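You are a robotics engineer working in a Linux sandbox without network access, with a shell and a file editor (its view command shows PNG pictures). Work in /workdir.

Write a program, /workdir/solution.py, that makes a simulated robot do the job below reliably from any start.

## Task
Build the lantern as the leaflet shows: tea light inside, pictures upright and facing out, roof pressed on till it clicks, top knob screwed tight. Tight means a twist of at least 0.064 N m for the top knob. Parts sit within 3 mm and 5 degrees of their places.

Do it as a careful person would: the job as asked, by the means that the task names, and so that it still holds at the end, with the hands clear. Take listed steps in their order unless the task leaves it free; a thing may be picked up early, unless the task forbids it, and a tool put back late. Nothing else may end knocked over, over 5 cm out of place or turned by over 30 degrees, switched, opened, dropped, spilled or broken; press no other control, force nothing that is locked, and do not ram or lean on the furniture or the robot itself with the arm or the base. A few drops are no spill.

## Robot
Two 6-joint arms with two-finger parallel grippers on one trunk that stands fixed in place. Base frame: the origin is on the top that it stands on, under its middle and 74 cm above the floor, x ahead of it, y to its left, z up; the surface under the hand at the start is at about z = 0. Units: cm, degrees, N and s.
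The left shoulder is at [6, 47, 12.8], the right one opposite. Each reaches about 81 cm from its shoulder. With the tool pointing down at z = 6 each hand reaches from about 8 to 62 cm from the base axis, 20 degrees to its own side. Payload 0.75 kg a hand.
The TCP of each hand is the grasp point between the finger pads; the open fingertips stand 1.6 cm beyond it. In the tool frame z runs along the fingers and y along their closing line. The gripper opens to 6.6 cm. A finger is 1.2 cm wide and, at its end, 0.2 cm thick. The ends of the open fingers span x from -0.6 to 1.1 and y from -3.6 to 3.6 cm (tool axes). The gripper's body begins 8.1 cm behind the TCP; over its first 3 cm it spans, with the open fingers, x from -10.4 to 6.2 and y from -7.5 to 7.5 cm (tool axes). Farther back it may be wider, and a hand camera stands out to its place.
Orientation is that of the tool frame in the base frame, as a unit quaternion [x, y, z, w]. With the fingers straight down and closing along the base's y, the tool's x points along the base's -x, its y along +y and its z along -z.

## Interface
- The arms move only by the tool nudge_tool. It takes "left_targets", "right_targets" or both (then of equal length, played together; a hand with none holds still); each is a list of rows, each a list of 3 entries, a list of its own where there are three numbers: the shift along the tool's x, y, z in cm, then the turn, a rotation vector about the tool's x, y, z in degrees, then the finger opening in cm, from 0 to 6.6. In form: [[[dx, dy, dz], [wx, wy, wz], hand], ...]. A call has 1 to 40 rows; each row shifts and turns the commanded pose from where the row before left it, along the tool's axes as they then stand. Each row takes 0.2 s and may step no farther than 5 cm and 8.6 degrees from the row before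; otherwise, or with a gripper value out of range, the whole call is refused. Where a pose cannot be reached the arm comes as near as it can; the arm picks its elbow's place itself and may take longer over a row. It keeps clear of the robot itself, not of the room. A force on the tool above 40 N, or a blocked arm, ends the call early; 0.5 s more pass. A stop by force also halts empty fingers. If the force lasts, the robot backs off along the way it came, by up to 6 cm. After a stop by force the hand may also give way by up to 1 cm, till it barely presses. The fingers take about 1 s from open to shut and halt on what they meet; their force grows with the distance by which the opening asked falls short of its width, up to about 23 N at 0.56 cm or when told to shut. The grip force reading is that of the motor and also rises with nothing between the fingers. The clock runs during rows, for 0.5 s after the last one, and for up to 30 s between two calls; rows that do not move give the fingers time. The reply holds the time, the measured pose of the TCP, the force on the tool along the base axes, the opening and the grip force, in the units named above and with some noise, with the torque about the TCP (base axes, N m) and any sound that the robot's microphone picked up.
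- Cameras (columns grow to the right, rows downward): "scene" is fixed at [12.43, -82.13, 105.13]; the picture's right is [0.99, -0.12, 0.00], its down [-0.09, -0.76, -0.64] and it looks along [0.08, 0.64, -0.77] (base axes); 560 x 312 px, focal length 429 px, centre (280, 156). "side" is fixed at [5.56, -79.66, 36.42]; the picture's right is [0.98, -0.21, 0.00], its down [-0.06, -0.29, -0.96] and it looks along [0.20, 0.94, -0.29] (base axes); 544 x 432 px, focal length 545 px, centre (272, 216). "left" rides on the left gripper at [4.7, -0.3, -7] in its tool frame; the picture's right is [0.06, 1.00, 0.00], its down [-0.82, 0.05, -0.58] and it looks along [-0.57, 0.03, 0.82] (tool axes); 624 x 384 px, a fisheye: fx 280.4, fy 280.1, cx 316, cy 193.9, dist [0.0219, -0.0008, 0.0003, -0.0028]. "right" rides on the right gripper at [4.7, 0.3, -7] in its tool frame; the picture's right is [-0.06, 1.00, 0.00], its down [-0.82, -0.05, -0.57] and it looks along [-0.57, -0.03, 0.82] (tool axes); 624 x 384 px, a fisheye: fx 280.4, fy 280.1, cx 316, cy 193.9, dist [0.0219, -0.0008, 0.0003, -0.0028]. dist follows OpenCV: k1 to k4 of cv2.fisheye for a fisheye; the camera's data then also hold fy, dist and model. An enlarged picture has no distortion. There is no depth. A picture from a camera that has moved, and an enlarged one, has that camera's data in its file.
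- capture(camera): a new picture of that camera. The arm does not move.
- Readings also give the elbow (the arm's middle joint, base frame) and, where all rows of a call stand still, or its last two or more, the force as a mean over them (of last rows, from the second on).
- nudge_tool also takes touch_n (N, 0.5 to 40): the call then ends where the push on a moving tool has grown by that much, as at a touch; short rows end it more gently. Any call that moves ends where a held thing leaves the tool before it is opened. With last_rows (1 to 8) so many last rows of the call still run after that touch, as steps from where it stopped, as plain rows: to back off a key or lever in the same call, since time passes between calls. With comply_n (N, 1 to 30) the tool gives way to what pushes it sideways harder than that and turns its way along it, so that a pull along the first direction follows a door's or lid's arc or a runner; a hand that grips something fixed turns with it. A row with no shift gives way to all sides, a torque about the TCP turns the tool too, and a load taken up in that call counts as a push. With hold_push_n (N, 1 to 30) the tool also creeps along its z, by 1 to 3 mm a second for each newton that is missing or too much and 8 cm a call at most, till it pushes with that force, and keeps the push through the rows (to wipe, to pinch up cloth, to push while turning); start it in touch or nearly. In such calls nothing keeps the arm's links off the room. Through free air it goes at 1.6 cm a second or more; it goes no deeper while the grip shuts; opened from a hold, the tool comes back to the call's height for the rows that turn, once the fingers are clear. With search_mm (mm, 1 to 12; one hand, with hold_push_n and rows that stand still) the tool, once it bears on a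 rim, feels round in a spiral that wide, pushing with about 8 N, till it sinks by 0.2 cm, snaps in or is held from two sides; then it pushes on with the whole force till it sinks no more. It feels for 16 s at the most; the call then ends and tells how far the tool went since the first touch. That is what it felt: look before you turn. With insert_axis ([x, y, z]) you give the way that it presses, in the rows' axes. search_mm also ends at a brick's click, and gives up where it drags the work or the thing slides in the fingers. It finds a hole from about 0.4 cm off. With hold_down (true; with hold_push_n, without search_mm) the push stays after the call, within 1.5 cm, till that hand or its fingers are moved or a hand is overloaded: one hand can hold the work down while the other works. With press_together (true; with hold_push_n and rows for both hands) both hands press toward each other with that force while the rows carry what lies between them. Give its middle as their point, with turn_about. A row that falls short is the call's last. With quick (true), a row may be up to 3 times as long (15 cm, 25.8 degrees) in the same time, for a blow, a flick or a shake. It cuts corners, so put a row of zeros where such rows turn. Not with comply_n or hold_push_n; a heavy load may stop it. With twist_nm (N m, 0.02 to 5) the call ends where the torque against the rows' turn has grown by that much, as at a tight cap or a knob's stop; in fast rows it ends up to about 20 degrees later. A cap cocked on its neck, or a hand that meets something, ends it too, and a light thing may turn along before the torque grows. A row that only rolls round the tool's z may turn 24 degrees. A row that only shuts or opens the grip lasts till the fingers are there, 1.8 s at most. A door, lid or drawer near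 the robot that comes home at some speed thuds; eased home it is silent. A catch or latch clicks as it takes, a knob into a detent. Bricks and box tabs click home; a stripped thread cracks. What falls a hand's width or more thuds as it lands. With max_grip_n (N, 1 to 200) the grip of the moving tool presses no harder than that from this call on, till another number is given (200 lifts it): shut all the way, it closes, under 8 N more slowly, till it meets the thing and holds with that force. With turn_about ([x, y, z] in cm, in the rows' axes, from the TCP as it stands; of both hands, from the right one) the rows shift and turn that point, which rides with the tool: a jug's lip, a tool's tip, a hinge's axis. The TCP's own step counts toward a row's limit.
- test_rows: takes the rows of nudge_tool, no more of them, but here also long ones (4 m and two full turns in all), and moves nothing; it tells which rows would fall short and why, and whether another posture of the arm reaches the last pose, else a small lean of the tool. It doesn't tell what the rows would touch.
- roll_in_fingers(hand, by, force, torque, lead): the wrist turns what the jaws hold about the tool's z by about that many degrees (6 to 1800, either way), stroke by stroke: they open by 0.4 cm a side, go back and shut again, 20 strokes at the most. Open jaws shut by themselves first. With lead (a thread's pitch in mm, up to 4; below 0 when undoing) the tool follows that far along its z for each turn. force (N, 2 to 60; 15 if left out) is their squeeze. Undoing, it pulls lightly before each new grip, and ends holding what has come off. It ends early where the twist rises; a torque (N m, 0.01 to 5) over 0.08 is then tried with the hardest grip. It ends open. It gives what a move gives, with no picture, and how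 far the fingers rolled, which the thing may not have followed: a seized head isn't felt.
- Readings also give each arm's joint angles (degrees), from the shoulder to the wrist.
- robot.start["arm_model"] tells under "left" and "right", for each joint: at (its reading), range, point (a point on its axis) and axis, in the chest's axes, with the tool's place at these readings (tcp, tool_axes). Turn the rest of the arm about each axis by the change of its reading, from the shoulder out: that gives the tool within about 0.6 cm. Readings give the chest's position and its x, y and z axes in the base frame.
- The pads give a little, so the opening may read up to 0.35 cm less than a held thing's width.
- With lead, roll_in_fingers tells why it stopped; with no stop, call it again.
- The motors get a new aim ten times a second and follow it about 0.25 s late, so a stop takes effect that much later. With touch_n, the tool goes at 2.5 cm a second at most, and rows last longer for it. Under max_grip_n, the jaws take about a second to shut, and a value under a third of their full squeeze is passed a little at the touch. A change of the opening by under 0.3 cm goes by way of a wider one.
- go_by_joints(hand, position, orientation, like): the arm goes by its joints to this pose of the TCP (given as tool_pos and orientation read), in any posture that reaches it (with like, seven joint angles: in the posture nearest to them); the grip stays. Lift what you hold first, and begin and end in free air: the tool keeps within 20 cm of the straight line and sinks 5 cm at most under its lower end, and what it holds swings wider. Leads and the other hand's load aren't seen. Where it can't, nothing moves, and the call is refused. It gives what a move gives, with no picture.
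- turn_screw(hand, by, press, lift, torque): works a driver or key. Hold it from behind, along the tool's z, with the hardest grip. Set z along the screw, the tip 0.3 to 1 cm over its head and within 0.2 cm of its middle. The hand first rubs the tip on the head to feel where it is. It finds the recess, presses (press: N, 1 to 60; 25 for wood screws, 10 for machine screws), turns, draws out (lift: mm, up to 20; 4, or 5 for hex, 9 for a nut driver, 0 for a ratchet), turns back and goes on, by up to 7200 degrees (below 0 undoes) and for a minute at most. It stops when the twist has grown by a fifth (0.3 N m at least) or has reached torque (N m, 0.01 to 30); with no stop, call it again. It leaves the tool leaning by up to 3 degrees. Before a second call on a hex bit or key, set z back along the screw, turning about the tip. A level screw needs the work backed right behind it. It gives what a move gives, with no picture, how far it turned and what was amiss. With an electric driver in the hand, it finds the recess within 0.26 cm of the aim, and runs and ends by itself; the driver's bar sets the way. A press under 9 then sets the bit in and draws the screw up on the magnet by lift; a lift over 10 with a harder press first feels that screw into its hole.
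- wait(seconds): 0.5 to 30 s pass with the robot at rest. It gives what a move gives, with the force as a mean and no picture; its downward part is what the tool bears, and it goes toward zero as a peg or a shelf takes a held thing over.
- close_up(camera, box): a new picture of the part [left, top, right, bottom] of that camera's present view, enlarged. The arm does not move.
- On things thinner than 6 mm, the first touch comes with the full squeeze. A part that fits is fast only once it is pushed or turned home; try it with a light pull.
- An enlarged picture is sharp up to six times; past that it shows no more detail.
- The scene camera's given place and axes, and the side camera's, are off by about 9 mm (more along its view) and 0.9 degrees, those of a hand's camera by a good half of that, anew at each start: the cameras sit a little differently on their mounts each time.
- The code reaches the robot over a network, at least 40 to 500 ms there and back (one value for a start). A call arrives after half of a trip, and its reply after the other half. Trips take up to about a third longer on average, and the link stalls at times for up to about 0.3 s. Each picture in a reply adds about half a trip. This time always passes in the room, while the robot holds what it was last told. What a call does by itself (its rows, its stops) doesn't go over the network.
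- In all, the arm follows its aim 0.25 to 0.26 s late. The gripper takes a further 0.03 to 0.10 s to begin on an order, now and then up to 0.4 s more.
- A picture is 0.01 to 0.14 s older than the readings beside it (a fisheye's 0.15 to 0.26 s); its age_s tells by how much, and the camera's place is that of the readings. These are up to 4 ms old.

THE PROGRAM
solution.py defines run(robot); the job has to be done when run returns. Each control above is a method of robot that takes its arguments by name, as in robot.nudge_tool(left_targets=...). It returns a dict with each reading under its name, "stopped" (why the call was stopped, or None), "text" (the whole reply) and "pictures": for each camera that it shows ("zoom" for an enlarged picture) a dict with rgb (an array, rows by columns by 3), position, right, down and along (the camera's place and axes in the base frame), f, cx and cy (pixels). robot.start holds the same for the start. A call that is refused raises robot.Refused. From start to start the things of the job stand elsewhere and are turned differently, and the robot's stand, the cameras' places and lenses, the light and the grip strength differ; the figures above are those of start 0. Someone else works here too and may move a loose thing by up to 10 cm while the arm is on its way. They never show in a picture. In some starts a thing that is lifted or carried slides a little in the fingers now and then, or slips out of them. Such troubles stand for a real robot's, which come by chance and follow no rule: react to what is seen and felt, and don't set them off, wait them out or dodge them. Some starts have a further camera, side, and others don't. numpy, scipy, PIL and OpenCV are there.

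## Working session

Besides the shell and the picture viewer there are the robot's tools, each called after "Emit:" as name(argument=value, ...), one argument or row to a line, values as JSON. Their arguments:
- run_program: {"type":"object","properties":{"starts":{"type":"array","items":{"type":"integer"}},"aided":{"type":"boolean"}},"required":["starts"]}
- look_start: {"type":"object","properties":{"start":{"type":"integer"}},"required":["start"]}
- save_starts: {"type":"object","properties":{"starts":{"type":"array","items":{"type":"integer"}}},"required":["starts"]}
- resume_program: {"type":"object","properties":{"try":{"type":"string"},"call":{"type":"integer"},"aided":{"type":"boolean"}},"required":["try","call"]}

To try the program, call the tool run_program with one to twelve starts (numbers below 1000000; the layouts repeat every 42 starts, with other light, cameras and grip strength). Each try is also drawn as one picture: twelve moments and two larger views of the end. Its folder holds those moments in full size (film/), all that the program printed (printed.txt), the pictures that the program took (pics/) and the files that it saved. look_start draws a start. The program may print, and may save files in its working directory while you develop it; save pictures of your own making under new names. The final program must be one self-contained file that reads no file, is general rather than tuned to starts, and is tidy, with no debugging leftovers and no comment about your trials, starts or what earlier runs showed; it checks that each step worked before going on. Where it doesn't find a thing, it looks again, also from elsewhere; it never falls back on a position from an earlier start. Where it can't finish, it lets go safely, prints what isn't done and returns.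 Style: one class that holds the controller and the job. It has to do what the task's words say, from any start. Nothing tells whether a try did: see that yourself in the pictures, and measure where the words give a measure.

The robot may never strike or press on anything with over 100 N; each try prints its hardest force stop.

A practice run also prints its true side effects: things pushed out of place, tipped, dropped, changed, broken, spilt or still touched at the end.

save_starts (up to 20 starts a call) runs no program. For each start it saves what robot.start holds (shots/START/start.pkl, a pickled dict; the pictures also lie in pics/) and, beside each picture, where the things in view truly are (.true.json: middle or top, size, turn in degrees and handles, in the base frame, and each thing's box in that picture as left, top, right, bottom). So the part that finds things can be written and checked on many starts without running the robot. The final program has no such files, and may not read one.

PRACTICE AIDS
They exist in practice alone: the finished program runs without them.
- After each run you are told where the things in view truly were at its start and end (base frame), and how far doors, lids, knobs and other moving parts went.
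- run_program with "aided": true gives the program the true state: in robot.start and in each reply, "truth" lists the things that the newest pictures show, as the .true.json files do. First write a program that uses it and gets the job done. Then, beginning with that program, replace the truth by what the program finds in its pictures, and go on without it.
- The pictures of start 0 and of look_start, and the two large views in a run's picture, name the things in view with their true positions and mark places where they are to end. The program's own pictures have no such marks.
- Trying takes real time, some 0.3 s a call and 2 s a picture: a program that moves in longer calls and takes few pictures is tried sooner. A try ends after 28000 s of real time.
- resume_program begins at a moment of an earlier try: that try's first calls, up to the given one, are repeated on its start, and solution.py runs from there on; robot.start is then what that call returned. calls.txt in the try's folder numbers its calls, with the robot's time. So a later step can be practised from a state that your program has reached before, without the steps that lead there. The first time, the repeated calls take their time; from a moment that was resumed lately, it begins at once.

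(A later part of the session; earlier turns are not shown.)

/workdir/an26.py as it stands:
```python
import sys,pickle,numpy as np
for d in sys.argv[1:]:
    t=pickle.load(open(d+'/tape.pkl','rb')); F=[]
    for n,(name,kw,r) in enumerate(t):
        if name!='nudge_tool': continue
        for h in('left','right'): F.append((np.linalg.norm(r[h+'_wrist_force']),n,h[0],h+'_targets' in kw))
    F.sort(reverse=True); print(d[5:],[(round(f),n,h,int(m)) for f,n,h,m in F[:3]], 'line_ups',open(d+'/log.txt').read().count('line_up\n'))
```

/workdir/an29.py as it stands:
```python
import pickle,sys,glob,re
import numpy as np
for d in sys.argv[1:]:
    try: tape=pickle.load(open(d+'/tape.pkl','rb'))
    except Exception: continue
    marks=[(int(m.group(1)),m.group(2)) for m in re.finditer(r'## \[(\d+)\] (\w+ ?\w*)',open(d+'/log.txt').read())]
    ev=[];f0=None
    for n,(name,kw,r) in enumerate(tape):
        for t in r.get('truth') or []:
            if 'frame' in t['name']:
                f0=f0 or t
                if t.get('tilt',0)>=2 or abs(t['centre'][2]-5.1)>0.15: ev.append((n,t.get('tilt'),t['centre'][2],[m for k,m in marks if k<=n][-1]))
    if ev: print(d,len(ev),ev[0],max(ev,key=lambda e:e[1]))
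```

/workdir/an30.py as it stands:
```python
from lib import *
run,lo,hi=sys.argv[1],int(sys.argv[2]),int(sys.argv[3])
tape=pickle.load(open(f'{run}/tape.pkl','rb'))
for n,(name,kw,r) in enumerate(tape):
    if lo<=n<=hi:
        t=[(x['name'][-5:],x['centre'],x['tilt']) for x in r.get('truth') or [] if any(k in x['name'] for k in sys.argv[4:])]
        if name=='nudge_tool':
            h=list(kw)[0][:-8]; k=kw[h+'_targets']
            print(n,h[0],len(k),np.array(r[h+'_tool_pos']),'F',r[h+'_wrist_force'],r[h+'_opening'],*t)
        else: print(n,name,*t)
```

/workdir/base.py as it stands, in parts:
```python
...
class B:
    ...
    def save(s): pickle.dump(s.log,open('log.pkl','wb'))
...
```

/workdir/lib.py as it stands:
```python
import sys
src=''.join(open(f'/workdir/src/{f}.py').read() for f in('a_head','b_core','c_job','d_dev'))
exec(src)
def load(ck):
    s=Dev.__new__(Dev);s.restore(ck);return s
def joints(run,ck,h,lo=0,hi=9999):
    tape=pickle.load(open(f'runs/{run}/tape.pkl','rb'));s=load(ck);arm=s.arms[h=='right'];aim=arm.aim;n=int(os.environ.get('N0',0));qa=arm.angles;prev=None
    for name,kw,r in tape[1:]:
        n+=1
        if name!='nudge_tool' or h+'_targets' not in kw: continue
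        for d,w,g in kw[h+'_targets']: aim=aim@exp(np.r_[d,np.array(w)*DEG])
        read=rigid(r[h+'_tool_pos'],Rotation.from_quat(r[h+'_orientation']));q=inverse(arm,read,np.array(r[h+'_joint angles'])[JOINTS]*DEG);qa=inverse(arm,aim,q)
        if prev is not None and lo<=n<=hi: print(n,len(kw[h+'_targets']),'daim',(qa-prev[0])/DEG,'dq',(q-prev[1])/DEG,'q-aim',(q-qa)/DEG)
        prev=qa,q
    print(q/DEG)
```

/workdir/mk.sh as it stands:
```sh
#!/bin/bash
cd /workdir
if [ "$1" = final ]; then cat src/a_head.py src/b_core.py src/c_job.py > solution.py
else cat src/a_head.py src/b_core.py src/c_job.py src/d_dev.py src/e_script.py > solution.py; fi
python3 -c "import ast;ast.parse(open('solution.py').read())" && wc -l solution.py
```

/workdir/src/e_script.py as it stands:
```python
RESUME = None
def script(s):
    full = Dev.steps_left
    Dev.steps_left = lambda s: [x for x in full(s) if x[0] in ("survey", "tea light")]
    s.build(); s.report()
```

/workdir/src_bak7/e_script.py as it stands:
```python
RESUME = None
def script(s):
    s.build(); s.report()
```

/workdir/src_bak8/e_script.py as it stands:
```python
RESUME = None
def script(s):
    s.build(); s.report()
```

```bash
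cd /workdir && python3 an26.py runs/052_*; python3 an29.py runs/052_*; for s in 94 51; do echo == $s; sed -n '/line_up/,$p' runs/052_start$s/log.txt | grep -E "W\[|leave|line_up|st\[.*(-0\.[23]0|-0\.2[0-9]|1\.60) off" | cut -c1-150 | head -60; python3 an30.py runs/052_start$s 55 170 light frame | grep -B1 -E "F \[.*, (1[0-9]|[89])\.[0-9]\]" | cut -c1-140 | head -24; done
```

```text
052_start45 [(14, 62, 'r', 1), (13, 68, 'r', 1), (13, 47, 'r', 1)] line_ups 1
052_start49 [(14, 30, 'l', 1), (11, 27, 'r', 1), (11, 1, 'l', 1)] line_ups 1
052_start51 [(15, 69, 'r', 1), (15, 152, 'r', 1), (15, 49, 'r', 1)] line_ups 5
052_start54 [(13, 49, 'r', 1), (10, 1, 'l', 1), (10, 72, 'r', 1)] line_ups 1
052_start86 [(12, 71, 'l', 1), (11, 26, 'r', 1), (10, 11, 'r', 1)] line_ups 1
052_start88 [(14, 47, 'r', 1), (11, 69, 'r', 1), (11, 1, 'l', 1)] line_ups 1
052_start91 [(14, 29, 'l', 1), (12, 25, 'r', 1), (12, 11, 'r', 1)] line_ups 1
052_start94 [(14, 88, 'r', 1), (12, 48, 'r', 1), (12, 107, 'r', 1)] line_ups 3
runs/052_start51 6 (67, 3, 5.3, 'line_up') (67, 3, 5.3, 'line_up')
== 94
## [51] line_up
    st[58] -0.20 off [ 0.03  0.01  1.68  0.07 -0.15 -0.13] lag [-0.24 -0.17 -0.39] F [1.0, 1.8, 3.0] 3.57
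    st[59] -0.20 off [-0.07  0.03  1.41  0.05  0.2  -0.  ] lag [-0.17 -0.21 -0.32] F [-1.0, 0.3, 2.6] 3.57
   W[61] tea light True [-0.22  0.22  1.71 -0.13  0.29  0.98] hand [0.37 0.   2.46] [ -5.26  -0.06 -57.05]
    st[62] -0.30 off [-0.11  0.03  1.16 -0.11  0.07  0.78] lag [-0.14 -0.15 -0.08] F [1.7, 4.8, 3.6] 3.57
    st[63] -0.30 off [-0.09  0.01  1.01 -0.21  0.07  0.55] lag [-0.1  -0.17 -0.23] F [-0.4, -1.6, 1.8] 3.57
    st[64] -0.30 off [ 0.01  0.04  0.76  0.2  -0.15 -0.22] lag [-0.13 -0.19 -0.29] F [0.2, 2.6, 4.6] 3.57
    st[65] -0.28 off [-0.02  0.11  0.7   0.3  -0.26  0.02] lag [-0.1  -0.27 -0.5 ] F [0.8, 4.9, 8.3] 3.57
    st[66] -0.24 off [-0.03  0.11  0.68  0.29 -0.26  0.13] lag [-0.08 -0.29 -0.72] F [-1.4, -3.2, 8.7] 3.57
    st[67]  1.60 off [-0.05 -0.34  0.91 -0.87  0.25 -0.24] lag [-0.08  0.09  0.63] F [0.5, 1.7, -2.7] 3.57
## [70] line_up
    st[75] -0.26 off [-0.03 -0.15  1.42 -0.12  0.01  0.18] lag [-0.16  0.15  0.03] F [-3.0, -11.3, -0.3] 3.57
   W[77] tea light True [ 0.03 -0.2   1.28  0.08  0.54 -0.02] hand [0.36 0.01 2.47] [ -5.37  -0.11 -57.04]
    st[78] -0.30 off [ 0.09 -0.26  0.94 -0.38  0.52 -0.16] lag [-0.24  0.3   0.07] F [-2.1, -9.6, 0.1] 3.57
    st[79] -0.30 off [ 0.2   0.17  0.8   0.46 -0.16 -0.21] lag [-0.39  0.06 -0.09] F [-1.2, -3.2, 3.1] 3.57
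    st[80] -0.30 off [ 0.21  0.3   0.68  0.81 -0.38 -0.18] lag [-0.43 -0.09 -0.27] F [0.8, 3.2, 3.2] 3.57
    st[81] -0.23 off [ 0.21  0.27  0.63  0.7  -0.39 -0.18] lag [-0.46 -0.11 -0.44] F [-0.3, -6.4, 2.7] 3.57
    st[82] -0.20 off [ 0.21  0.25  0.62  0.59 -0.39 -0.19] lag [-0.5  -0.15 -0.63] F [0.4, -2.8, 7.4] 3.57
    st[83] -0.20 off [ 0.21  0.28  0.62  0.7  -0.39 -0.19] lag [-0.54 -0.21 -0.83] F [0.5, -1.7, 10.3] 3.57
    st[84]  1.60 off [-0.04 -0.27  0.63 -0.76  0.35  0.26] lag [-0.33  0.25  0.75] F [-0.6, -3.0, -3.7] 3.57
## [87] line_up
    st[92] -0.29 off [ 0.06  0.21  1.92  1.07 -0.39  0.26] lag [-0.16 -0.05  0.08] F [1.8, 4.9, 2.5] 3.57
    st[93] -0.20 off [ 0.06  0.09  1.89  0.72 -0.29  0.23] lag [-0.17  0.02 -0.09] F [-1.1, -7.4, -0.7] 3.57
    st[94] -0.20 off [ 0.04  0.1   1.79  0.61 -0.29  0.22] lag [-0.16  0.   -0.19] F [-0.7, -3.8, 1.8] 3.57
    st[95] -0.20 off [-0.05  0.05  1.57  0.48  0.05  0.11] lag [-0.1   0.02 -0.18] F [-2.4, -4.8, 1.2] 3.57
   W[97] tea light True [-0.02  0.05  1.54  0.26  0.2  -0.46] hand [0.37 0.01 2.49] [ -5.51  -0.08 -57.03]
    st[98] -0.30 off [ 0.05  0.18  1.38  0.37  0.1  -0.44] lag [-0.15 -0.11 -0.32] F [0.9, 0.3, 1.9] 3.57
    st[99] -0.30 off [ 0.05  0.16  1.16  0.38 -0.02 -0.3 ] lag [-0.18 -0.19 -0.4 ] F [0.4, 2.4, 4.1] 3.57
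    st[100] -0.30 off [ 0.2   0.04  0.81  0.04 -0.49 -0.06] lag [-0.34 -0.17 -0.35] F [0.8, 1.9, 2.5] 3.57
    st[101] -0.30 off [ 0.15  0.07  0.5   0.26 -0.24 -0.01] lag [-0.42 -0.21 -0.35] F [0.9, 2.2, 3.3] 3.57
    st[102] -0.20 off [ 0.01  0.01  0.31  0.12  0.22 -0.  ] lag [-0.39 -0.21 -0.35] F [1.1, 1.6, 3.2] 3.57
   W[104] tea light True [ 0.04 -0.03  0.38  0.15  0.24 -0.25] hand [0.4  0.02 2.45] [ -5.43  -0.19 -57.04]
    st[105] -0.23 off [ 0.08 -0.04  0.16  0.03  0.13 -0.01] lag [-0.45 -0.19 -0.37] F [0.9, 2.1, 4.3] 3.57
    st[106] -0.20 off [ 0.09 -0.03  0.07  0.14  0.14  0.01] lag [-0.51 -0.17 -0.48] F [2.4, 3.6, 8.2] 3.57
    st[107] -0.20 off [ 0.1  -0.03  0.07  0.06 -0.11 -0.11] lag [-0.56 -0.15 -0.68] F [-0.7, -9.2, 8.1] 3.57
## [107] leave [ 0.1  -0.03  0.07  0.06 -0.11 -0.11]
   W[114] tea light True [-0.07 -0.06  0.06 -0.    0.07 -0.  ] hand [ 1.2   0.31 11.9 ] [ -6.    -1.61 -56.96]
64 r 2 [19.38 -0.23  5.11] F [0.2, 2.6, 4.6] 3.57 ('light', [19.6, -0.1, 4.3], 1) ('frame', [19.5, 0.0, 5.1], 0)
65 r 2 [19.35 -0.17  5.05] F [0.8, 4.9, 8.3] 3.57 ('light', [19.6, -0.1, 4.2], 1) ('frame', [19.5, 0.0, 5.1], 0)
66 r 2 [19.34 -0.17  5.03] F [-1.4, -3.2, 8.7] 3.57 ('light', [19.6, -0.1, 4.2], 1) ('frame', [19.5, 0.0, 5.1], 0)
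--
82 r 2 [19.39  0.1   5.19] F [0.4, -2.8, 7.4] 3.57 ('light', [19.6, 0.2, 4.4], 2) ('frame', [19.4, -0.1, 5.1], 0)
83 r 2 [19.39  0.12  5.19] F [0.5, -1.7, 10.3] 3.57 ('light', [19.6, 0.2, 4.4], 2) ('frame', [19.4, 0.0, 5.1], 0)
--
105 r 2 [19.24 -0.2   4.73] F [0.9, 2.1, 4.3] 3.57 ('light', [19.5, -0.1, 3.9], 1) ('frame', [19.4, -0.1, 5.1], 0)
106 r 2 [19.26 -0.2   4.64] F [2.4, 3.6, 8.2] 3.57 ('light', [19.5, -0.1, 3.8], 1) ('frame', [19.4, 0.0, 5.1], 0)
107 r 2 [19.25 -0.2   4.64] F [-0.7, -9.2, 8.1] 3.57 ('light', [19.5, -0.1, 3.8], 1) ('frame', [19.4, 0.0, 5.1], 0)
== 51
## [52] line_up
   W[60] tea light True [-0.07 -0.01  1.54  0.01  0.39 -0.52] hand [0.3  0.12 2.5 ] [ -5.74   0.24 -57.01]
    st[61] -0.30 off [-0.04 -0.    1.43  0.08  0.31 -0.19] lag [-0.16  0.06 -0.37] F [-1.1, -4.1, 2.1] 3.54
    st[62] -0.30 off [ 0.16 -0.04  1.15 -0.15 -0.27 -0.1 ] lag [-0.19 -0.11 -0.39] F [1.8, 2.9, 2.8] 3.54
    st[63] -0.30 off [-0.03  0.02  0.68 -0.15  0.05 -0.09] lag [-0.15 -0.03 -0.22] F [1.6, 5.9, 2.4] 3.54
    st[64] -0.23 off [ 0.03  0.01  0.66 -0.23 -0.19 -0.01] lag [-0.13 -0.06 -0.43] F [-0.8, -3.7, 2.8] 3.54
    st[65] -0.22 off [ 0.04  0.03  0.61 -0.07 -0.02 -0.  ] lag [-0.12 -0.08 -0.6 ] F [-1.2, -0.7, 3.8] 3.54
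    st[66] -0.20 off [ 0.06  0.01  0.6  -0.06 -0.19 -0.08] lag [-0.13 -0.1  -0.79] F [0.0, 0.5, 8.1] 3.54
    st[67]  1.60 off [-0.37  0.12  0.73  0.24  0.95  0.01] lag [-0.03  0.27  0.7 ] F [-1.4, -4.0, -3.0] 3.54
## [70] line_up
    st[74] -0.20 off [ 0.07  0.01  1.84  0.04 -0.6  -0.05] lag [-0.19 -0.    0.33] F [1.3, 2.1, -0.5] 3.54
    st[75] -0.20 off [ 0.01  0.02  1.83  0.12 -0.51 -0.04] lag [-0.18  0.04  0.14] F [-0.8, -1.4, -0.5] 3.54
    st[76] -0.20 off [ 0.01  0.02  1.83  0.12 -0.51 -0.04] lag [-0.17  0.04 -0.06] F [-1.0, -1.6, 0.8] 3.54
    st[77] -0.20 off [ 0.04  0.02  1.82  0.12 -0.51 -0.04] lag [-0.17  0.02 -0.25] F [0.7, -1.0, 2.9] 3.54
    st[78] -0.20 off [ 0.09  0.    1.73 -0.03 -0.84 -0.04] lag [-0.18 -0.02 -0.36] F [0.7, 3.8, 3.1] 3.54
    st[79] -0.20 off [-0.03 -0.03  1.36 -0.04 -0.19 -0.12] lag [-0.2   0.06 -0.18] F [-3.0, -11.3, -0.5] 3.54
   W[81] tea light True [ 0.05  0.01  1.35 -0.26 -0.35 -0.49] hand [0.3  0.11 2.5 ] [ -5.64   0.29 -57.02]
    st[82] -0.30 off [ 0.07  0.07  1.19 -0.2  -0.27 -0.07] lag [-0.13  0.02 -0.32] F [-1.0, -6.5, 0.2] 3.54
    st[83] -0.30 off [ 0.14  0.06  1.1  -0.12 -0.34  0.02] lag [-0.1  -0.09 -0.54] F [-0.6, -0.2, 3.2] 3.54
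    st[84] -0.30 off [ 0.19  0.11  0.96 -0.02 -0.59 -0.04] lag [-0.04 -0.15 -0.7 ] F [0.5, 3.5, 3.8] 3.54
    st[85] -0.30 off [ 0.16  0.12  0.69 -0.1  -0.51 -0.04] lag [-0.   -0.15 -0.73] F [0.9, 2.4, 4.8] 3.54
    st[86] -0.24 off [ 0.15  0.12  0.67 -0.01 -0.59 -0.11] lag [ 0.06 -0.23 -0.95] F [0.1, -0.8, 6.1] 3.54
    st[87] -0.22 off [ 0.14  0.09  0.66 -0.01 -0.58 -0.11] lag [ 0.06 -0.24 -1.16] F [-1.9, -5.3, 7.0] 3.54
    st[88] -0.22 off [ 0.14  0.03  0.6  -0.17 -0.59 -0.11] lag [ 0.03 -0.27 -1.32] F [-3.4, -6.9, 10.4] 3.54
    st[89]  1.60 off [-0.38  0.09  0.83  0.28  0.88  0.24] lag [0.07 0.17 0.06] F [-2.6, -9.8, -1.2] 3.54
## [93] line_up
    st[99] -0.20 off [-0.01  0.05  1.78  0.04 -0.41  0.15] lag [ 0.01  0.11 -0.22] F [-2.3, -6.2, 1.5] 3.54
    st[100] -0.20 off [-0.1  -0.1   1.54 -0.28  0.07 -0.26] lag [-0.1   0.19 -0.19] F [-2.3, -8.1, -0.1] 3.54
   W[102] tea light True [-0.05 -0.15  1.52 -0.33 -0.13 -0.13] hand [0.3  0.11 2.5 ] [ -5.44   0.34 -57.04]
    st[103] -0.30 off [-0.02 -0.15  1.18 -0.25  0.29 -0.13] lag [-0.19  0.17 -0.14] F [-3.2, -8.1, 0.9] 3.54
    st[104] -0.30 off [ 0.16 -0.07  0.99 -0.08 -0.2  -0.19] lag [-0.2   0.02 -0.26] F [0.6, 3.4, 2.9] 3.54
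    st[105] -0.30 off [ 0.2  -0.02  0.88 -0.   -0.44  0.15] lag [-0.2  -0.1  -0.45] F [-0.1, -3.1, 1.4] 3.54
    st[106] -0.30 off [ 0.21 -0.    0.74  0.   -0.44  0.15] lag [-0.19 -0.15 -0.61] F [0.4, 0.9, 3.6] 3.54
    st[107] -0.27 off [ 0.19  0.01  0.57  0.08 -0.36  0.16] lag [-0.18 -0.17 -0.71] F [2.6, 8.3, 11.3] 3.54
    st[108] -0.20 off [ 0.19  0.01  0.58  0.01 -0.6   0.16] lag [-0.17 -0.27 -0.92] F [-0.6, 0.0, 9.2] 3.54
    st[109] -0.20 off [ 0.18  0.01  0.58  0.01 -0.6   0.16] lag [-0.17 -0.29 -1.12] F [1.0, 3.0, 12.2] 3.54
    st[110]  1.60 off [-0.36  0.15  0.75  0.48  0.87  0.18] lag [-0.05  0.17  0.33] F [-2.3, -6.7, -2.3] 3.54
## [114] line_up
   W[121] tea light True [-0.12  0.11  1.6  -0.08 -0.07 -0.05] hand [0.29 0.11 2.51] [ -5.24   0.34 -57.05]
    st[122] -0.30 off [-0.16  0.07  1.32 -0.01  0.17 -0.04] lag [-0.11  0.25 -0.26] F [-2.9, -10.9, -0.8] 3.54
    st[123] -0.30 off [-0.01  0.04  1.06 -0.09  0.1   0.05] lag [-0.09  0.19 -0.3 ] F [-2.0, -9.4, 1.2] 3.54
    st[124] -0.30 off [ 0.15  0.    0.86 -0.07 -0.23 -0.02] lag [-0.11  0.05 -0.41] F [-1.6, -3.8, 2.7] 3.54
    st[125] -0.30 off [ 0.18 -0.02  0.69 -0.23 -0.4  -0.02] lag [-0.13 -0.06 -0.54] F [-0.4, 3.0, 3.4] 3.54
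    st[126] -0.24 off [ 0.19 -0.02  0.57 -0.14 -0.47 -0.01] lag [-0.14 -0.16 -0.66] F [2.2, 8.7, 9.8] 3.54
    st[127] -0.20 off [ 0.21 -0.03  0.57 -0.13 -0.63 -0.  ] lag [-0.15 -0.21 -0.86] F [2.0, 7.7, 11.8] 3.54
    st[128]  1.60 off [-0.25  0.08  0.62  0.17  0.51  0.01] lag [-0.05  0.19  0.71] F [-0.9, -2.9, -3.2] 3.54
## [131] line_up
    st[135] -0.20 off [-0.02 -0.04  1.81 -0.1  -0.29 -0.12] lag [-0.1   0.19  0.46] F [0.8, 2.0, -1.3] 3.54
    st[136] -0.20 off [ 0.03 -0.05  1.82 -0.09 -0.45 -0.12] lag [-0.12  0.15  0.25] F [0.5, 2.8, 0.6] 3.54
    st[137] -0.20 off [ 0.09 -0.07  1.83 -0.01 -0.53 -0.11] lag [-0.15  0.09  0.04] F [-0.9, -4.4, -1.0] 3.54
    st[138] -0.20 off [ 0.07 -0.07  1.82 -0.01 -0.53 -0.11] lag [-0.16  0.1  -0.15] F [0.2, -0.2, 1.7] 3.54
    st[139] -0.20 off [ 0.13 -0.09  1.74 -0.08 -0.77 -0.11] lag [-0.19  0.04 -0.27] F [1.5, 3.6, 2.4] 3.54
    st[140] -0.20 off [ 0.11 -0.09  1.54 -0.08 -0.77 -0.1 ] lag [-0.21  0.04 -0.28] F [1.2, 3.5, 2.2] 3.54
   W[142] tea light True [ 0.09 -0.09  1.52  0.05 -1.07 -0.2 ] hand [0.28 0.11 2.51] [ -4.91   0.18 -57.08]
    st[143] -0.30 off [-0.07 -0.    1.23  0.1  -0.18  0.3 ] lag [-0.18  0.15 -0.28] F [-2.4, -12.2, 0.1] 3.54
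    st[144] -0.30 off [ 0.07 -0.04  1.11 -0.13 -0.27 -0.03] lag [-0.21  0.07 -0.46] F [-2.3, -9.1, 2.5] 3.54
    st[145] -0.30 off [-0.01 -0.02  0.8  -0.13  0.05 -0.02] lag [-0.2   0.12 -0.45] F [-0.9, -3.9, 2.4] 3.54
    st[146] -0.30 off [ 0.07 -0.01  0.41  0.03  0.22 -0.01] lag [-0.21  0.03 -0.36] F [-1.4, -5.5, 1.9] 3.54
    st[147] -0.20 off [ 0.12 -0.04  0.39 -0.12  0.05 -0.17] lag [-0.24 -0.05 -0.54] F [1.1, 1.4, 3.7] 3.54
    st[148] -0.20 off [ 0.11 -0.03  0.12 -0.11 -0.11 -0.16] lag [-0.23 -0.06 -0.47] F [0.5, 2.8, 4.8] 3.54
55 r 2 [19.28  5.22  9.29] F [1.1, 7.0, 0.9] 3.54 ('light', [19.4, 5.0, 8.5], 1) ('frame', [19.5, 5.0, 5.1], 0)
--
65 r 2 [19.32  5.22  5.17] F [-1.2, -0.7, 3.8] 3.54 ('light', [19.5, 5.0, 4.4], 1) ('frame', [19.5, 4.9, 5.2], 1)
66 r 2 [19.34  5.23  5.16] F [0.0, 0.5, 8.1] 3.54 ('light', [19.5, 5.1, 4.4], 1) ('frame', [19.5, 4.9, 5.2], 1)
--
87 r 2 [19.26  5.2   5.22] F [-1.9, -5.3, 7.0] 3.54 ('light', [19.4, 5.0, 4.4], 2) ('frame', [19.5, 4.9, 5.2], 1)
88 r 2 [19.31  5.2   5.16] F [-3.4, -6.9, 10.4] 3.54 ('light', [19.5, 5.0, 4.4], 2) ('frame', [19.5, 4.9, 5.2], 1)
--
106 r 2 [19.38  5.32  5.31] F [0.4, 0.9, 3.6] 3.54 ('light', [19.5, 5.2, 4.5], 1) ('frame', [19.5, 4.9, 5.1], 0)
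107 r 2 [19.37  5.3   5.14] F [2.6, 8.3, 11.3] 3.54 ('light', [19.5, 5.1, 4.3], 1) ('frame', [19.5, 4.9, 5.1], 1)
108 r 2 [19.37  5.29  5.15] F [-0.6, 0.0, 9.2] 3.54 ('light', [19.5, 5.1, 4.4], 2) ('frame', [19.5, 4.9, 5.2], 1)
109 r 2 [19.37  5.28  5.15] F [1.0, 3.0, 12.2] 3.54 ('light', [19.5, 5.1, 4.4], 2) ('frame', [19.5, 4.9, 5.2], 1)
--
125 r 2 [19.32  5.33  5.24] F [-0.4, 3.0, 3.4] 3.54 ('light', [19.5, 5.2, 4.5], 1) ('frame', [19.5, 4.9, 5.1], 0)
126 r 2 [19.32  5.33  5.12] F [2.2, 8.7, 9.8] 3.54 ('light', [19.5, 5.2, 4.3], 1) ('frame', [19.5, 4.9, 5.1], 0)
127 r 2 [19.33  5.35  5.12] F [2.0, 7.7, 11.8] 3.54 ('light', [19.5, 5.2, 4.3], 1) ('frame', [19.5, 4.9, 5.1], 0)
--
151 r 2 [19.37  5.19  4.67] F [0.1, 0.0, 6.2] 3.54 ('light', [19.5, 5.0, 3.9], 1) ('frame', [19.5, 4.9, 5.2], 1)
152 r 2 [19.38  5.21  4.65] F [1.5, 8.4, 12.2] 3.54 ('light', [19.5, 5.0, 3.9], 1) ('frame', [19.5, 4.9, 5.2], 1)
```

```bash
cd /workdir && printf 'RESUME = None\ndef script(s):\n    s.build(); s.report()\n' > src/e_script.py && ./mk.sh final && cp solution.py final_v3.py && md5sum solution.py && awk 'length>120{print FILENAME": "FNR": "length}' solution.py; diff final_v2.py solution.py; python3 -m pyflakes solution.py 2>&1 | head -3
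```

```text
1496 solution.py
dc8432d8a9eb12ca3c928345d3f41fea  solution.py
510c510
<         self.light = self.add("tea light", LIGHT, width=3.7, mouth=0.7, pinch=[0.35, 1.05], spins=range(0, 360, 15))
---
>         self.light = self.add("tea light", LIGHT, width=3.7, mouth=0.7, pinch=[0.35, 0.9], spins=range(0, 360, 15))
982,983c982,983
<     def vantage(self, arm, target, poses, facing=None):
<         """A posture from which the arm sees the target, clear of the other hand now and at its poses.
---
>     def vantage(self, arm, thing, poses):
>         """A posture from which the arm sees the thing enter its seat, clear of the other hand now and at its poses.
985c985
<         A panel, whose face looks along facing, is best seen aslant and steeply, against the bench.
---
>         A panel is best seen aslant and steeply, against the bench; the tea light between two posts.
987c987,988
<         worker = self.other(arm)
---
>         worker, seat = self.other(arm), self.frame.pose @ thing.goal
>         target = apply(seat, np.array([0, 0, thing.mouth]))
991c992
<         choices, steep = [], 28 if facing is None else 40
---
>         choices, steep = [], 40 if thing.model is PANEL else 28
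994,995c995,998
<             slant = 0 if facing is None else abs(turn(z=yaw)[:3, 0] @ facing) - 0.72
<             choices.append((far / 6 + abs(pitch - steep) / 12 + abs(55 - lean - pitch) / 40 + 12 * slant ** 2,
---
>             ahead, aside = np.abs(turn(z=yaw)[:3, 0] @ seat[:3, :2])
>             slant = 12 * (ahead - 0.72) ** 2 if thing.model is PANEL else 0
>             posts = 1.5 * (2 * ahead * aside) ** 4 if thing is self.light else 0
>             choices.append((far / 6 + abs(pitch - steep) / 12 + abs(55 - lean - pitch) / 40 + slant + posts,
1252,1253c1255
<         self.travel(watcher, self.vantage(watcher, apply(target, np.array([0, 0, thing.mouth])), poses,
<                                           target[:3, 0] if thing.model is PANEL else None))
---
>         self.travel(watcher, self.vantage(watcher, thing, poses))
python3.13: No module named pyflakes
```

Emit:
run_program(
  starts=[130,131,132,133,134,135,136,137,138,139,140,141],
  aided=false,
)

```text
start 130: the program ran to its end; ended at 991 s after 658 calls; force stops 0; side effects: none; picture: runs/053_start130/film.png
truly, at the start (base frame, cm): electric tea light middle [17.5, -18.7, 2.0], turned -150.0 degrees; picture panel middle [29.5, 25.0, 4.4], turned -90.0 degrees; picture panel middle [29.5, 15.0, 4.4], turned -90.0 degrees; picture panel middle [29.5, -15.0, 4.4], turned -90.0 degrees; picture panel middle [29.5, -25.0, 4.4], turned -90.0 degrees; lantern roof middle [24.7, 36.8, 2.8], turned -159.0 degrees; top knob middle [11.4, 0.8, 1.7], turned 112.0 degrees; leaflet middle [42.9, -2.6, 13.3], turned -90.0 degrees; lantern frame middle [24.5, 0.0, 5.1], turned -90.0 degrees
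truly, at the end (base frame, cm): electric tea light middle [24.4, 0.0, 3.8], turned -151.0 degrees; picture panel middle [24.5, 3.9, 5.8], turned 180.0 degrees; picture panel middle [28.3, 0.0, 5.8], turned 90.0 degrees; picture panel middle [24.4, -3.8, 5.8], turned 0.0 degrees; picture panel middle [20.7, 0.1, 5.8], turned -90.0 degrees; lantern roof middle [24.5, 0.0, 11.9], turned 180.0 degrees; top knob middle [24.5, 0.0, 15.4], turned -100.0 degrees; leaflet middle [42.9, -2.6, 13.3], turned -90.0 degrees
The lantern is built.

start 131: the program ran to its end; ended at 1128 s after 719 calls; force stops 0; side effects: none; picture: runs/053_start131/film.png
truly, at the start (base frame, cm): electric tea light middle [31.7, -11.1, 2.0], turned 73.0 degrees; picture panel middle [24.5, 25.0, 4.4], turned -90.0 degrees; picture panel middle [24.5, 15.0, 4.4], turned -90.0 degrees; picture panel middle [24.5, -15.0, 4.4], turned -90.0 degrees; picture panel middle [24.5, -25.0, 4.4], turned -90.0 degrees; lantern roof middle [10.1, 30.4, 2.8], turned 113.0 degrees; top knob middle [29.6, 5.8, 1.7], turned 61.0 degrees; leaflet middle [46.6, -0.3, 13.3], turned -92.0 degrees; lantern frame middle [19.5, 0.0, 5.1], turned -90.0 degrees; stock carton middle [56.5, -54.0, 5.5], turned -85.0 degrees
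truly, at the end (base frame, cm): electric tea light middle [19.4, 0.0, 3.8], turned 41.0 degrees; picture panel middle [19.5, 3.8, 5.8], turned 179.0 degrees; picture panel middle [23.3, 0.0, 5.8], turned 89.0 degrees; picture panel middle [19.4, -3.8, 5.8], turned -1.0 degrees; picture panel middle [15.7, 0.0, 5.8], turned -91.0 degrees; lantern roof middle [19.5, 0.0, 11.9], turned 179.0 degrees; top knob middle [19.5, 0.0, 15.4], turned -18.0 degrees; stock carton middle [56.5, -54.0, 5.5], turned -85.0 degrees; filament spool middle [56.5, 54.0, 3.3], turned 36.0 degrees
The lantern is built.

start 132: the program ran to its end; ended at 1097 s after 737 calls; force stops 0; side effects: none; picture: runs/053_start132/film.png
truly, at the start (base frame, cm): electric tea light middle [5.0, 11.1, 2.0], turned 127.0 degrees; picture panel middle [19.5, 25.0, 4.4], turned -90.0 degrees; picture panel middle [19.5, 15.0, 4.4], turned -90.0 degrees; picture panel middle [19.5, -15.0, 4.4], turned -90.0 degrees; picture panel middle [19.5, -25.0, 4.4], turned -90.0 degrees; lantern roof middle [27.9, 38.3, 2.8], turned -18.0 degrees; top knob middle [26.0, 1.6, 1.7], turned -104.0 degrees; leaflet middle [43.6, -7.6, 13.3], turned -80.0 degrees; lantern frame middle [14.5, 0.0, 5.1], turned -90.0 degrees
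truly, at the end (base frame, cm): electric tea light middle [14.5, 0.0, 3.8], turned 127.0 degrees; picture panel middle [14.5, 3.8, 5.8], turned 179.0 degrees; picture panel middle [18.3, -0.1, 5.8], turned 89.0 degrees; picture panel middle [14.4, -3.8, 5.8], turned -1.0 degrees; picture panel middle [10.7, 0.1, 5.8], turned -91.0 degrees; lantern roof middle [14.5, 0.0, 11.9], turned -1.0 degrees; top knob middle [14.5, 0.0, 15.4], turned 15.0 degrees; stock carton middle [51.5, -54.0, 5.5], turned -85.0 degrees; filament spool middle [51.5, 54.0, 3.3], turned 36.0 degrees; leaflet middle [43.6, -7.6, 13.3], turned -80.0 degrees
Setback: the top knob is not where it was
The lantern is built.

start 133: the program ran to its end; ended at 1014 s after 672 calls; force stops 0; side effects: none; picture: runs/053_start133/film.png
truly, at the start (base frame, cm): electric tea light middle [12.1, -6.1, 2.0], turned -149.0 degrees; picture panel middle [29.5, 30.0, 4.4], turned -90.0 degrees; picture panel middle [29.5, 20.0, 4.4], turned -90.0 degrees; picture panel middle [29.5, -10.0, 4.4], turned -90.0 degrees; picture panel middle [29.5, -20.0, 4.4], turned -90.0 degrees; lantern roof middle [27.7, 45.8, 2.8], turned 125.0 degrees; top knob middle [15.9, 13.3, 1.7], turned -173.0 degrees; lantern frame middle [24.5, 5.0, 5.1], turned -90.0 degrees; leaflet middle [55.2, 1.1, 13.3], turned -77.0 degrees
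truly, at the end (base frame, cm): electric tea light middle [24.5, 5.1, 3.8], turned -150.0 degrees; picture panel middle [24.6, 8.8, 5.8], turned 179.0 degrees; picture panel middle [28.3, 5.0, 5.8], turned 89.0 degrees; picture panel middle [24.5, 1.2, 5.8], turned -1.0 degrees; picture panel middle [20.7, 5.0, 5.8], turned -91.0 degrees; lantern roof middle [24.5, 5.0, 11.9], turned 89.0 degrees; top knob middle [24.5, 5.0, 15.4], turned -103.0 degrees; lantern frame middle [24.5, 5.0, 5.1], turned -91.0 degrees
The lantern is built.

start 134: the program ran to its end; ended at 972 s after 664 calls; force stops 0; side effects: none; picture: runs/053_start134/film.png
truly, at the start (base frame, cm): electric tea light middle [13.6, -12.3, 2.0], turned 10.0 degrees; picture panel middle [29.5, 30.0, 4.4], turned -90.0 degrees; picture panel middle [29.5, 20.0, 4.4], turned -90.0 degrees; picture panel middle [29.5, -10.0, 4.4], turned -90.0 degrees; picture panel middle [29.5, -20.0, 4.4], turned -90.0 degrees; lantern roof middle [14.1, 25.0, 2.8], turned -55.0 degrees; top knob middle [15.1, -4.3, 1.7], turned 164.0 degrees; lantern frame middle [24.5, 5.0, 5.1], turned -90.0 degrees; leaflet middle [55.5, 11.6, 13.3], turned -100.0 degrees
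truly, at the end (base frame, cm): electric tea light middle [24.5, 5.1, 3.8], turned 99.0 degrees; picture panel middle [24.5, 8.8, 5.8], turned 179.0 degrees; picture panel middle [28.3, 5.0, 5.8], turned 89.0 degrees; picture panel middle [24.4, 1.2, 5.8], turned -1.0 degrees; picture panel middle [20.7, 5.0, 5.8], turned -91.0 degrees; lantern roof middle [24.5, 5.0, 11.9], turned -91.0 degrees; top knob middle [24.5, 5.0, 15.4], turned -128.0 degrees; lantern frame middle [24.5, 5.0, 5.1], turned -91.0 degrees; leaflet middle [55.5, 11.6, 13.3], turned -100.0 degrees
The lantern is built.

start 135: the program ran to its end; ended at 939 s after 643 calls; force stops 0; side effects: none; picture: runs/053_start135/film.png
truly, at the start (base frame, cm): electric tea light middle [16.2, -14.9, 2.0], turned 89.0 degrees; picture panel middle [24.5, 30.0, 4.4], turned -90.0 degrees; picture panel middle [24.5, 20.0, 4.4], turned -90.0 degrees; picture panel middle [24.5, -10.0, 4.4], turned -90.0 degrees; picture panel middle [24.5, -20.0, 4.4], turned -90.0 degrees; lantern roof middle [5.4, 20.4, 2.8], turned -169.0 degrees; top knob middle [35.4, 19.1, 1.7], turned 42.0 degrees; leaflet middle [44.6, -7.1, 13.3], turned -74.0 degrees; lantern frame middle [19.5, 5.0, 5.1], turned -90.0 degrees
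truly, at the end (base frame, cm): electric tea light middle [19.5, 4.9, 3.8], turned 178.0 degrees; picture panel middle [19.5, 8.8, 5.8], turned 179.0 degrees; picture panel middle [23.3, 5.0, 5.8], turned 89.0 degrees; picture panel middle [19.4, 1.2, 5.8], turned -1.0 degrees; picture panel middle [15.7, 5.1, 5.8], turned -91.0 degrees; lantern roof middle [19.5, 5.0, 11.9], turned 179.0 degrees; top knob middle [19.5, 5.0, 15.4], turned 30.0 degrees; stock carton middle [56.5, -49.0, 5.5], turned -85.0 degrees; lantern frame middle [19.5, 5.0, 5.1], turned -91.0 degrees; leaflet middle [44.6, -7.1, 13.3], turned -74.0 degrees
The lantern is built.

start 136: the program ran to its end; ended at 1112 s after 708 calls; force stops 0; side effects: none; picture: runs/053_start136/film.png
truly, at the start (base frame, cm): electric tea light middle [4.5, -12.3, 2.0], turned -108.0 degrees; picture panel middle [24.5, 25.0, 4.4], turned -90.0 degrees; picture panel middle [24.5, 15.0, 4.4], turned -90.0 degrees; picture panel middle [24.5, -15.0, 4.4], turned -90.0 degrees; picture panel middle [24.5, -25.0, 4.4], turned -90.0 degrees; lantern roof middle [6.1, 29.7, 2.8], turned -11.0 degrees; top knob middle [7.6, 6.4, 1.7], turned 166.0 degrees; leaflet middle [41.2, -9.3, 13.3], turned -82.0 degrees; lantern frame middle [19.5, 0.0, 5.1], turned -90.0 degrees; stock carton middle [56.5, -54.0, 5.5], turned -85.0 degrees
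truly, at the end (base frame, cm): electric tea light middle [19.5, 0.1, 3.8], turned -109.0 degrees; picture panel middle [19.5, 3.8, 5.8], turned 179.0 degrees; picture panel middle [23.3, 0.0, 5.8], turned 89.0 degrees; picture panel middle [19.5, -3.8, 5.8], turned -1.0 degrees; picture panel middle [15.7, 0.1, 5.8], turned -91.0 degrees; lantern roof middle [19.5, 0.0, 11.9], turned 89.0 degrees; top knob middle [19.5, 0.0, 15.4], turned -175.0 degrees; leaflet middle [41.2, -9.3, 13.3], turned -82.0 degrees; stock carton middle [56.5, -54.0, 5.5], turned -85.0 degrees; filament spool middle [56.5, 54.0, 3.3], turned 36.0 degrees
The lantern is built.

start 137: the program ran to its end; ended at 974 s after 660 calls; force stops 0; side effects: none; picture: runs/053_start137/film.png
truly, at the start (base frame, cm): electric tea light middle [30.3, 5.3, 2.0], turned 16.0 degrees; picture panel middle [19.5, 30.0, 4.4], turned -90.0 degrees; picture panel middle [19.5, 20.0, 4.4], turned -90.0 degrees; picture panel middle [19.5, -10.0, 4.4], turned -90.0 degrees; picture panel middle [19.5, -20.0, 4.4], turned -90.0 degrees; lantern roof middle [8.5, 20.6, 2.8], turned -84.0 degrees; top knob middle [25.1, -2.2, 1.7], turned 30.0 degrees; leaflet middle [47.4, 2.9, 13.3], turned -95.0 degrees; lantern frame middle [14.5, 5.0, 5.1], turned -90.0 degrees
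truly, at the end (base frame, cm): electric tea light middle [14.5, 5.1, 3.8], turned 16.0 degrees; picture panel middle [18.3, 5.0, 5.8], turned 89.0 degrees; picture panel middle [14.5, 8.8, 5.8], turned 179.0 degrees; picture panel middle [14.4, 1.2, 5.8], turned -1.0 degrees; picture panel middle [10.7, 5.1, 5.8], turned -91.0 degrees; lantern roof middle [14.5, 5.0, 11.9], turned -91.0 degrees; top knob middle [14.5, 5.0, 15.4], turned -112.0 degrees; stock carton middle [51.5, -49.0, 5.5], turned -85.0 degrees; lantern frame middle [14.5, 5.0, 5.1], turned -91.0 degrees; filament spool middle [51.5, 59.0, 3.3], turned 36.0 degrees
Setback: the tea light is not where it was
The lantern is built.

start 138: the program ran to its end; ended at 1046 s after 700 calls; force stops 0; side effects: none; picture: runs/053_start138/film.png
truly, at the start (base frame, cm): electric tea light middle [9.2, -10.9, 2.0], turned -69.0 degrees; picture panel middle [24.5, 25.0, 4.4], turned -90.0 degrees; picture panel middle [24.5, 15.0, 4.4], turned -90.0 degrees; picture panel middle [24.5, -15.0, 4.4], turned -90.0 degrees; picture panel middle [24.5, -25.0, 4.4], turned -90.0 degrees; lantern roof middle [6.6, 31.5, 2.8], turned 100.0 degrees; top knob middle [29.2, -4.8, 1.7], turned 31.0 degrees; leaflet middle [47.8, -2.3, 13.3], turned -84.0 degrees; lantern frame middle [19.5, 0.0, 5.1], turned -90.0 degrees; stock carton middle [56.5, -54.0, 5.5], turned -85.0 degrees
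truly, at the end (base frame, cm): electric tea light middle [19.4, 0.0, 3.8], turned -70.0 degrees; picture panel middle [19.5, 3.8, 5.8], turned 179.0 degrees; picture panel middle [23.3, 0.0, 5.8], turned 89.0 degrees; picture panel middle [19.4, -3.8, 5.8], turned -1.0 degrees; picture panel middle [15.7, 0.1, 5.8], turned -91.0 degrees; lantern roof middle [19.5, 0.0, 11.9], turned 89.0 degrees; top knob middle [19.5, 0.0, 15.4], turned 164.0 degrees; stock carton middle [56.5, -54.0, 5.5], turned -85.0 degrees; filament spool middle [56.5, 54.0, 3.3], turned 36.0 degrees
Setback: the roof is not where it was
The lantern is built.

start 139: the program ran to its end; ended at 931 s after 669 calls; force stops 0; side effects: none; picture: runs/053_start139/film.png
truly, at the start (base frame, cm): electric tea light middle [32.5, 33.7, 2.0], turned 142.0 degrees; picture panel middle [24.5, 25.0, 4.4], turned -90.0 degrees; picture panel middle [24.5, 15.0, 4.4], turned -90.0 degrees; picture panel middle [24.5, -15.0, 4.4], turned -90.0 degrees; picture panel middle [24.5, -25.0, 4.4], turned -90.0 degrees; lantern roof middle [2.2, 22.2, 2.8], turned 155.0 degrees; top knob middle [32.6, 11.2, 1.7], turned -38.0 degrees; lantern frame middle [19.5, 0.0, 5.1], turned -90.0 degrees; leaflet middle [51.1, -5.0, 13.3], turned -89.0 degrees
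truly, at the end (base frame, cm): electric tea light middle [19.4, 0.1, 3.8], turned 143.0 degrees; picture panel middle [19.4, 3.9, 5.8], turned 180.0 degrees; picture panel middle [23.2, 0.1, 5.8], turned 90.0 degrees; picture panel middle [19.4, -3.8, 5.8], turned 0.0 degrees; picture panel middle [15.7, 0.1, 5.8], turned -90.0 degrees; lantern roof middle [19.4, 0.1, 11.9], turned 180.0 degrees; top knob middle [19.4, 0.1, 15.4], turned 27.0 degrees; stock carton middle [56.5, -54.0, 5.5], turned -85.0 degrees; filament spool middle [56.5, 54.0, 3.3], turned 36.0 degrees
The lantern is built.

start 140: the program ran to its end; ended at 965 s after 701 calls; force stops 0; side effects: none; picture: runs/053_start140/film.png
truly, at the start (base frame, cm): electric tea light middle [44.8, 20.7, 2.0], turned 35.0 degrees; picture panel middle [29.5, 30.0, 4.4], turned -90.0 degrees; picture panel middle [29.5, 20.0, 4.4], turned -90.0 degrees; picture panel middle [29.5, -10.0, 4.4], turned -90.0 degrees; picture panel middle [29.5, -20.0, 4.4], turned -90.0 degrees; lantern roof middle [14.9, 31.5, 2.8], turned -102.0 degrees; top knob middle [21.3, -8.2, 1.7], turned -65.0 degrees; leaflet middle [53.9, -8.9, 13.3], turned -99.0 degrees; lantern frame middle [24.5, 5.0, 5.1], turned -90.0 degrees
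truly, at the end (base frame, cm): electric tea light middle [24.4, 5.1, 3.8], turned 34.0 degrees; picture panel middle [24.5, 8.9, 5.8], turned 180.0 degrees; picture panel middle [28.3, 5.1, 5.8], turned 90.0 degrees; picture panel middle [24.4, 1.3, 5.8], turned 0.0 degrees; picture panel middle [20.7, 5.1, 5.8], turned -90.0 degrees; lantern roof middle [24.5, 5.0, 11.9], turned 0.0 degrees; top knob middle [24.5, 5.0, 15.4], turned -30.0 degrees; lantern frame middle [24.5, 5.0, 5.1], turned -90.0 degrees; stock carton middle [61.5, -49.0, 5.5], turned -85.0 degrees
The lantern is built.

start 141: the program ran to its end; ended at 991 s after 703 calls; force stops 0; side effects: none; picture: runs/053_start141/film.png
truly, at the start (base frame, cm): electric tea light middle [12.4, -2.4, 2.0], turned 140.0 degrees; picture panel middle [29.5, 30.0, 4.4], turned -90.0 degrees; picture panel middle [29.5, 20.0, 4.4], turned -90.0 degrees; picture panel middle [29.5, -10.0, 4.4], turned -90.0 degrees; picture panel middle [29.5, -20.0, 4.4], turned -90.0 degrees; lantern roof middle [16.6, 32.3, 2.8], turned 116.0 degrees; top knob middle [12.5, 7.5, 1.7], turned -150.0 degrees; lantern frame middle [24.5, 5.0, 5.1], turned -90.0 degrees; leaflet middle [55.3, 2.5, 13.3], turned -76.0 degrees
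truly, at the end (base frame, cm): electric tea light middle [24.4, 5.1, 3.8], turned 139.0 degrees; picture panel middle [24.5, 8.9, 5.8], turned 179.0 degrees; picture panel middle [28.2, 5.0, 5.8], turned 89.0 degrees; picture panel middle [24.4, 1.2, 5.8], turned -1.0 degrees; picture panel middle [20.7, 5.0, 5.8], turned -91.0 degrees; lantern roof middle [24.5, 5.0, 11.9], turned 179.0 degrees; top knob middle [24.5, 5.0, 15.4], turned -141.0 degrees; lantern frame middle [24.5, 5.0, 5.1], turned -91.0 degrees
The lantern is built.
```

```bash
cd /workdir && md5sum solution.py final_v3.py runs/053_start130/solution.py 2>/dev/null; python3 - <<'E'
import glob
from PIL import Image, ImageDraw
W=Image.new('RGB',(6*260,4*260))
for k,s in enumerate(range(130,142)):
    fs=sorted(glob.glob(f'runs/053_start{s}/pics/*_zoom.png'))
    for j,f in enumerate((fs[-1],fs[-3])):
        if j: 
            f=fs[-2]
        i=Image.open(f).convert('RGB').rotate(180).resize((260,260),Image.LANCZOS); ImageDraw.Draw(i).text((4,4),str(s),fill=(255,255,0))
        W.paste(i,((k%6)*260,((k//6)*2+j)*260))
W.save('vend.png')
E
for s in $(seq 130 141); do echo -n "$s: "; tr '\n' '|' < runs/053_start$s/printed.txt; echo; done
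```

```text
dc8432d8a9eb12ca3c928345d3f41fea  solution.py
dc8432d8a9eb12ca3c928345d3f41fea  final_v3.py
dc8432d8a9eb12ca3c928345d3f41fea  runs/053_start130/solution.py
130: The lantern is built.|
131: The lantern is built.|
132: Setback: the top knob is not where it was|The lantern is built.|
133: The lantern is built.|
134: The lantern is built.|
135: The lantern is built.|
136: The lantern is built.|
137: Setback: the tea light is not where it was|The lantern is built.|
138: Setback: the roof is not where it was|The lantern is built.|
139: The lantern is built.|
140: The lantern is built.|
141: The lantern is built.|
```

View /workdir/vend.png

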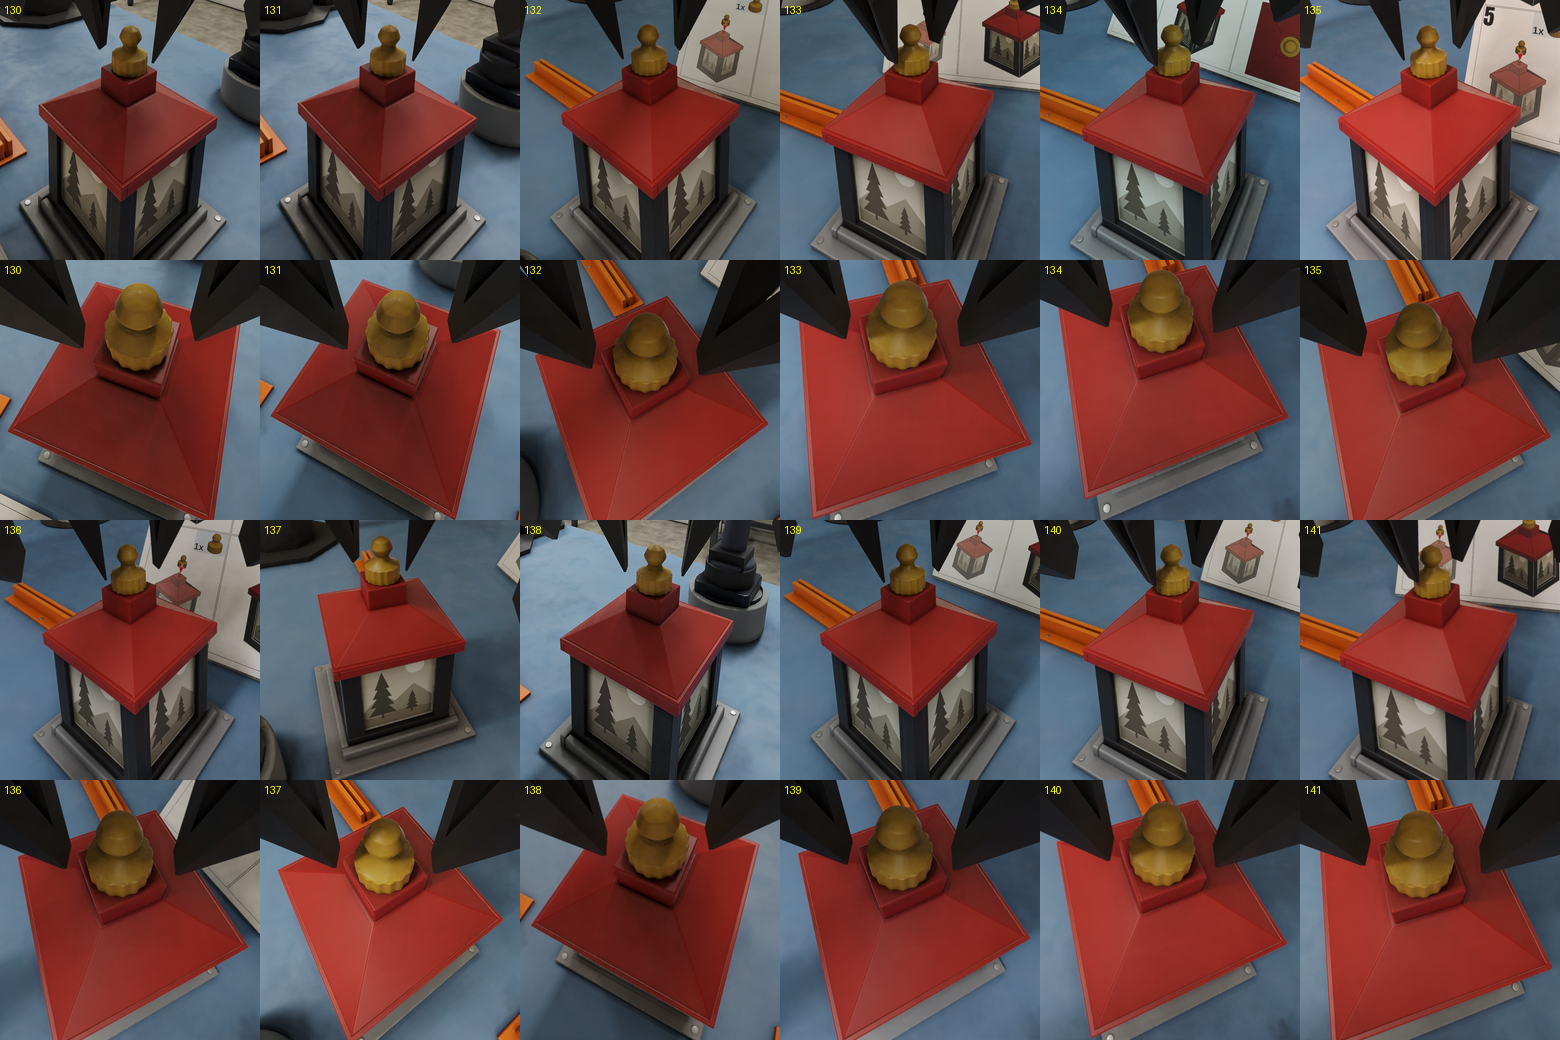

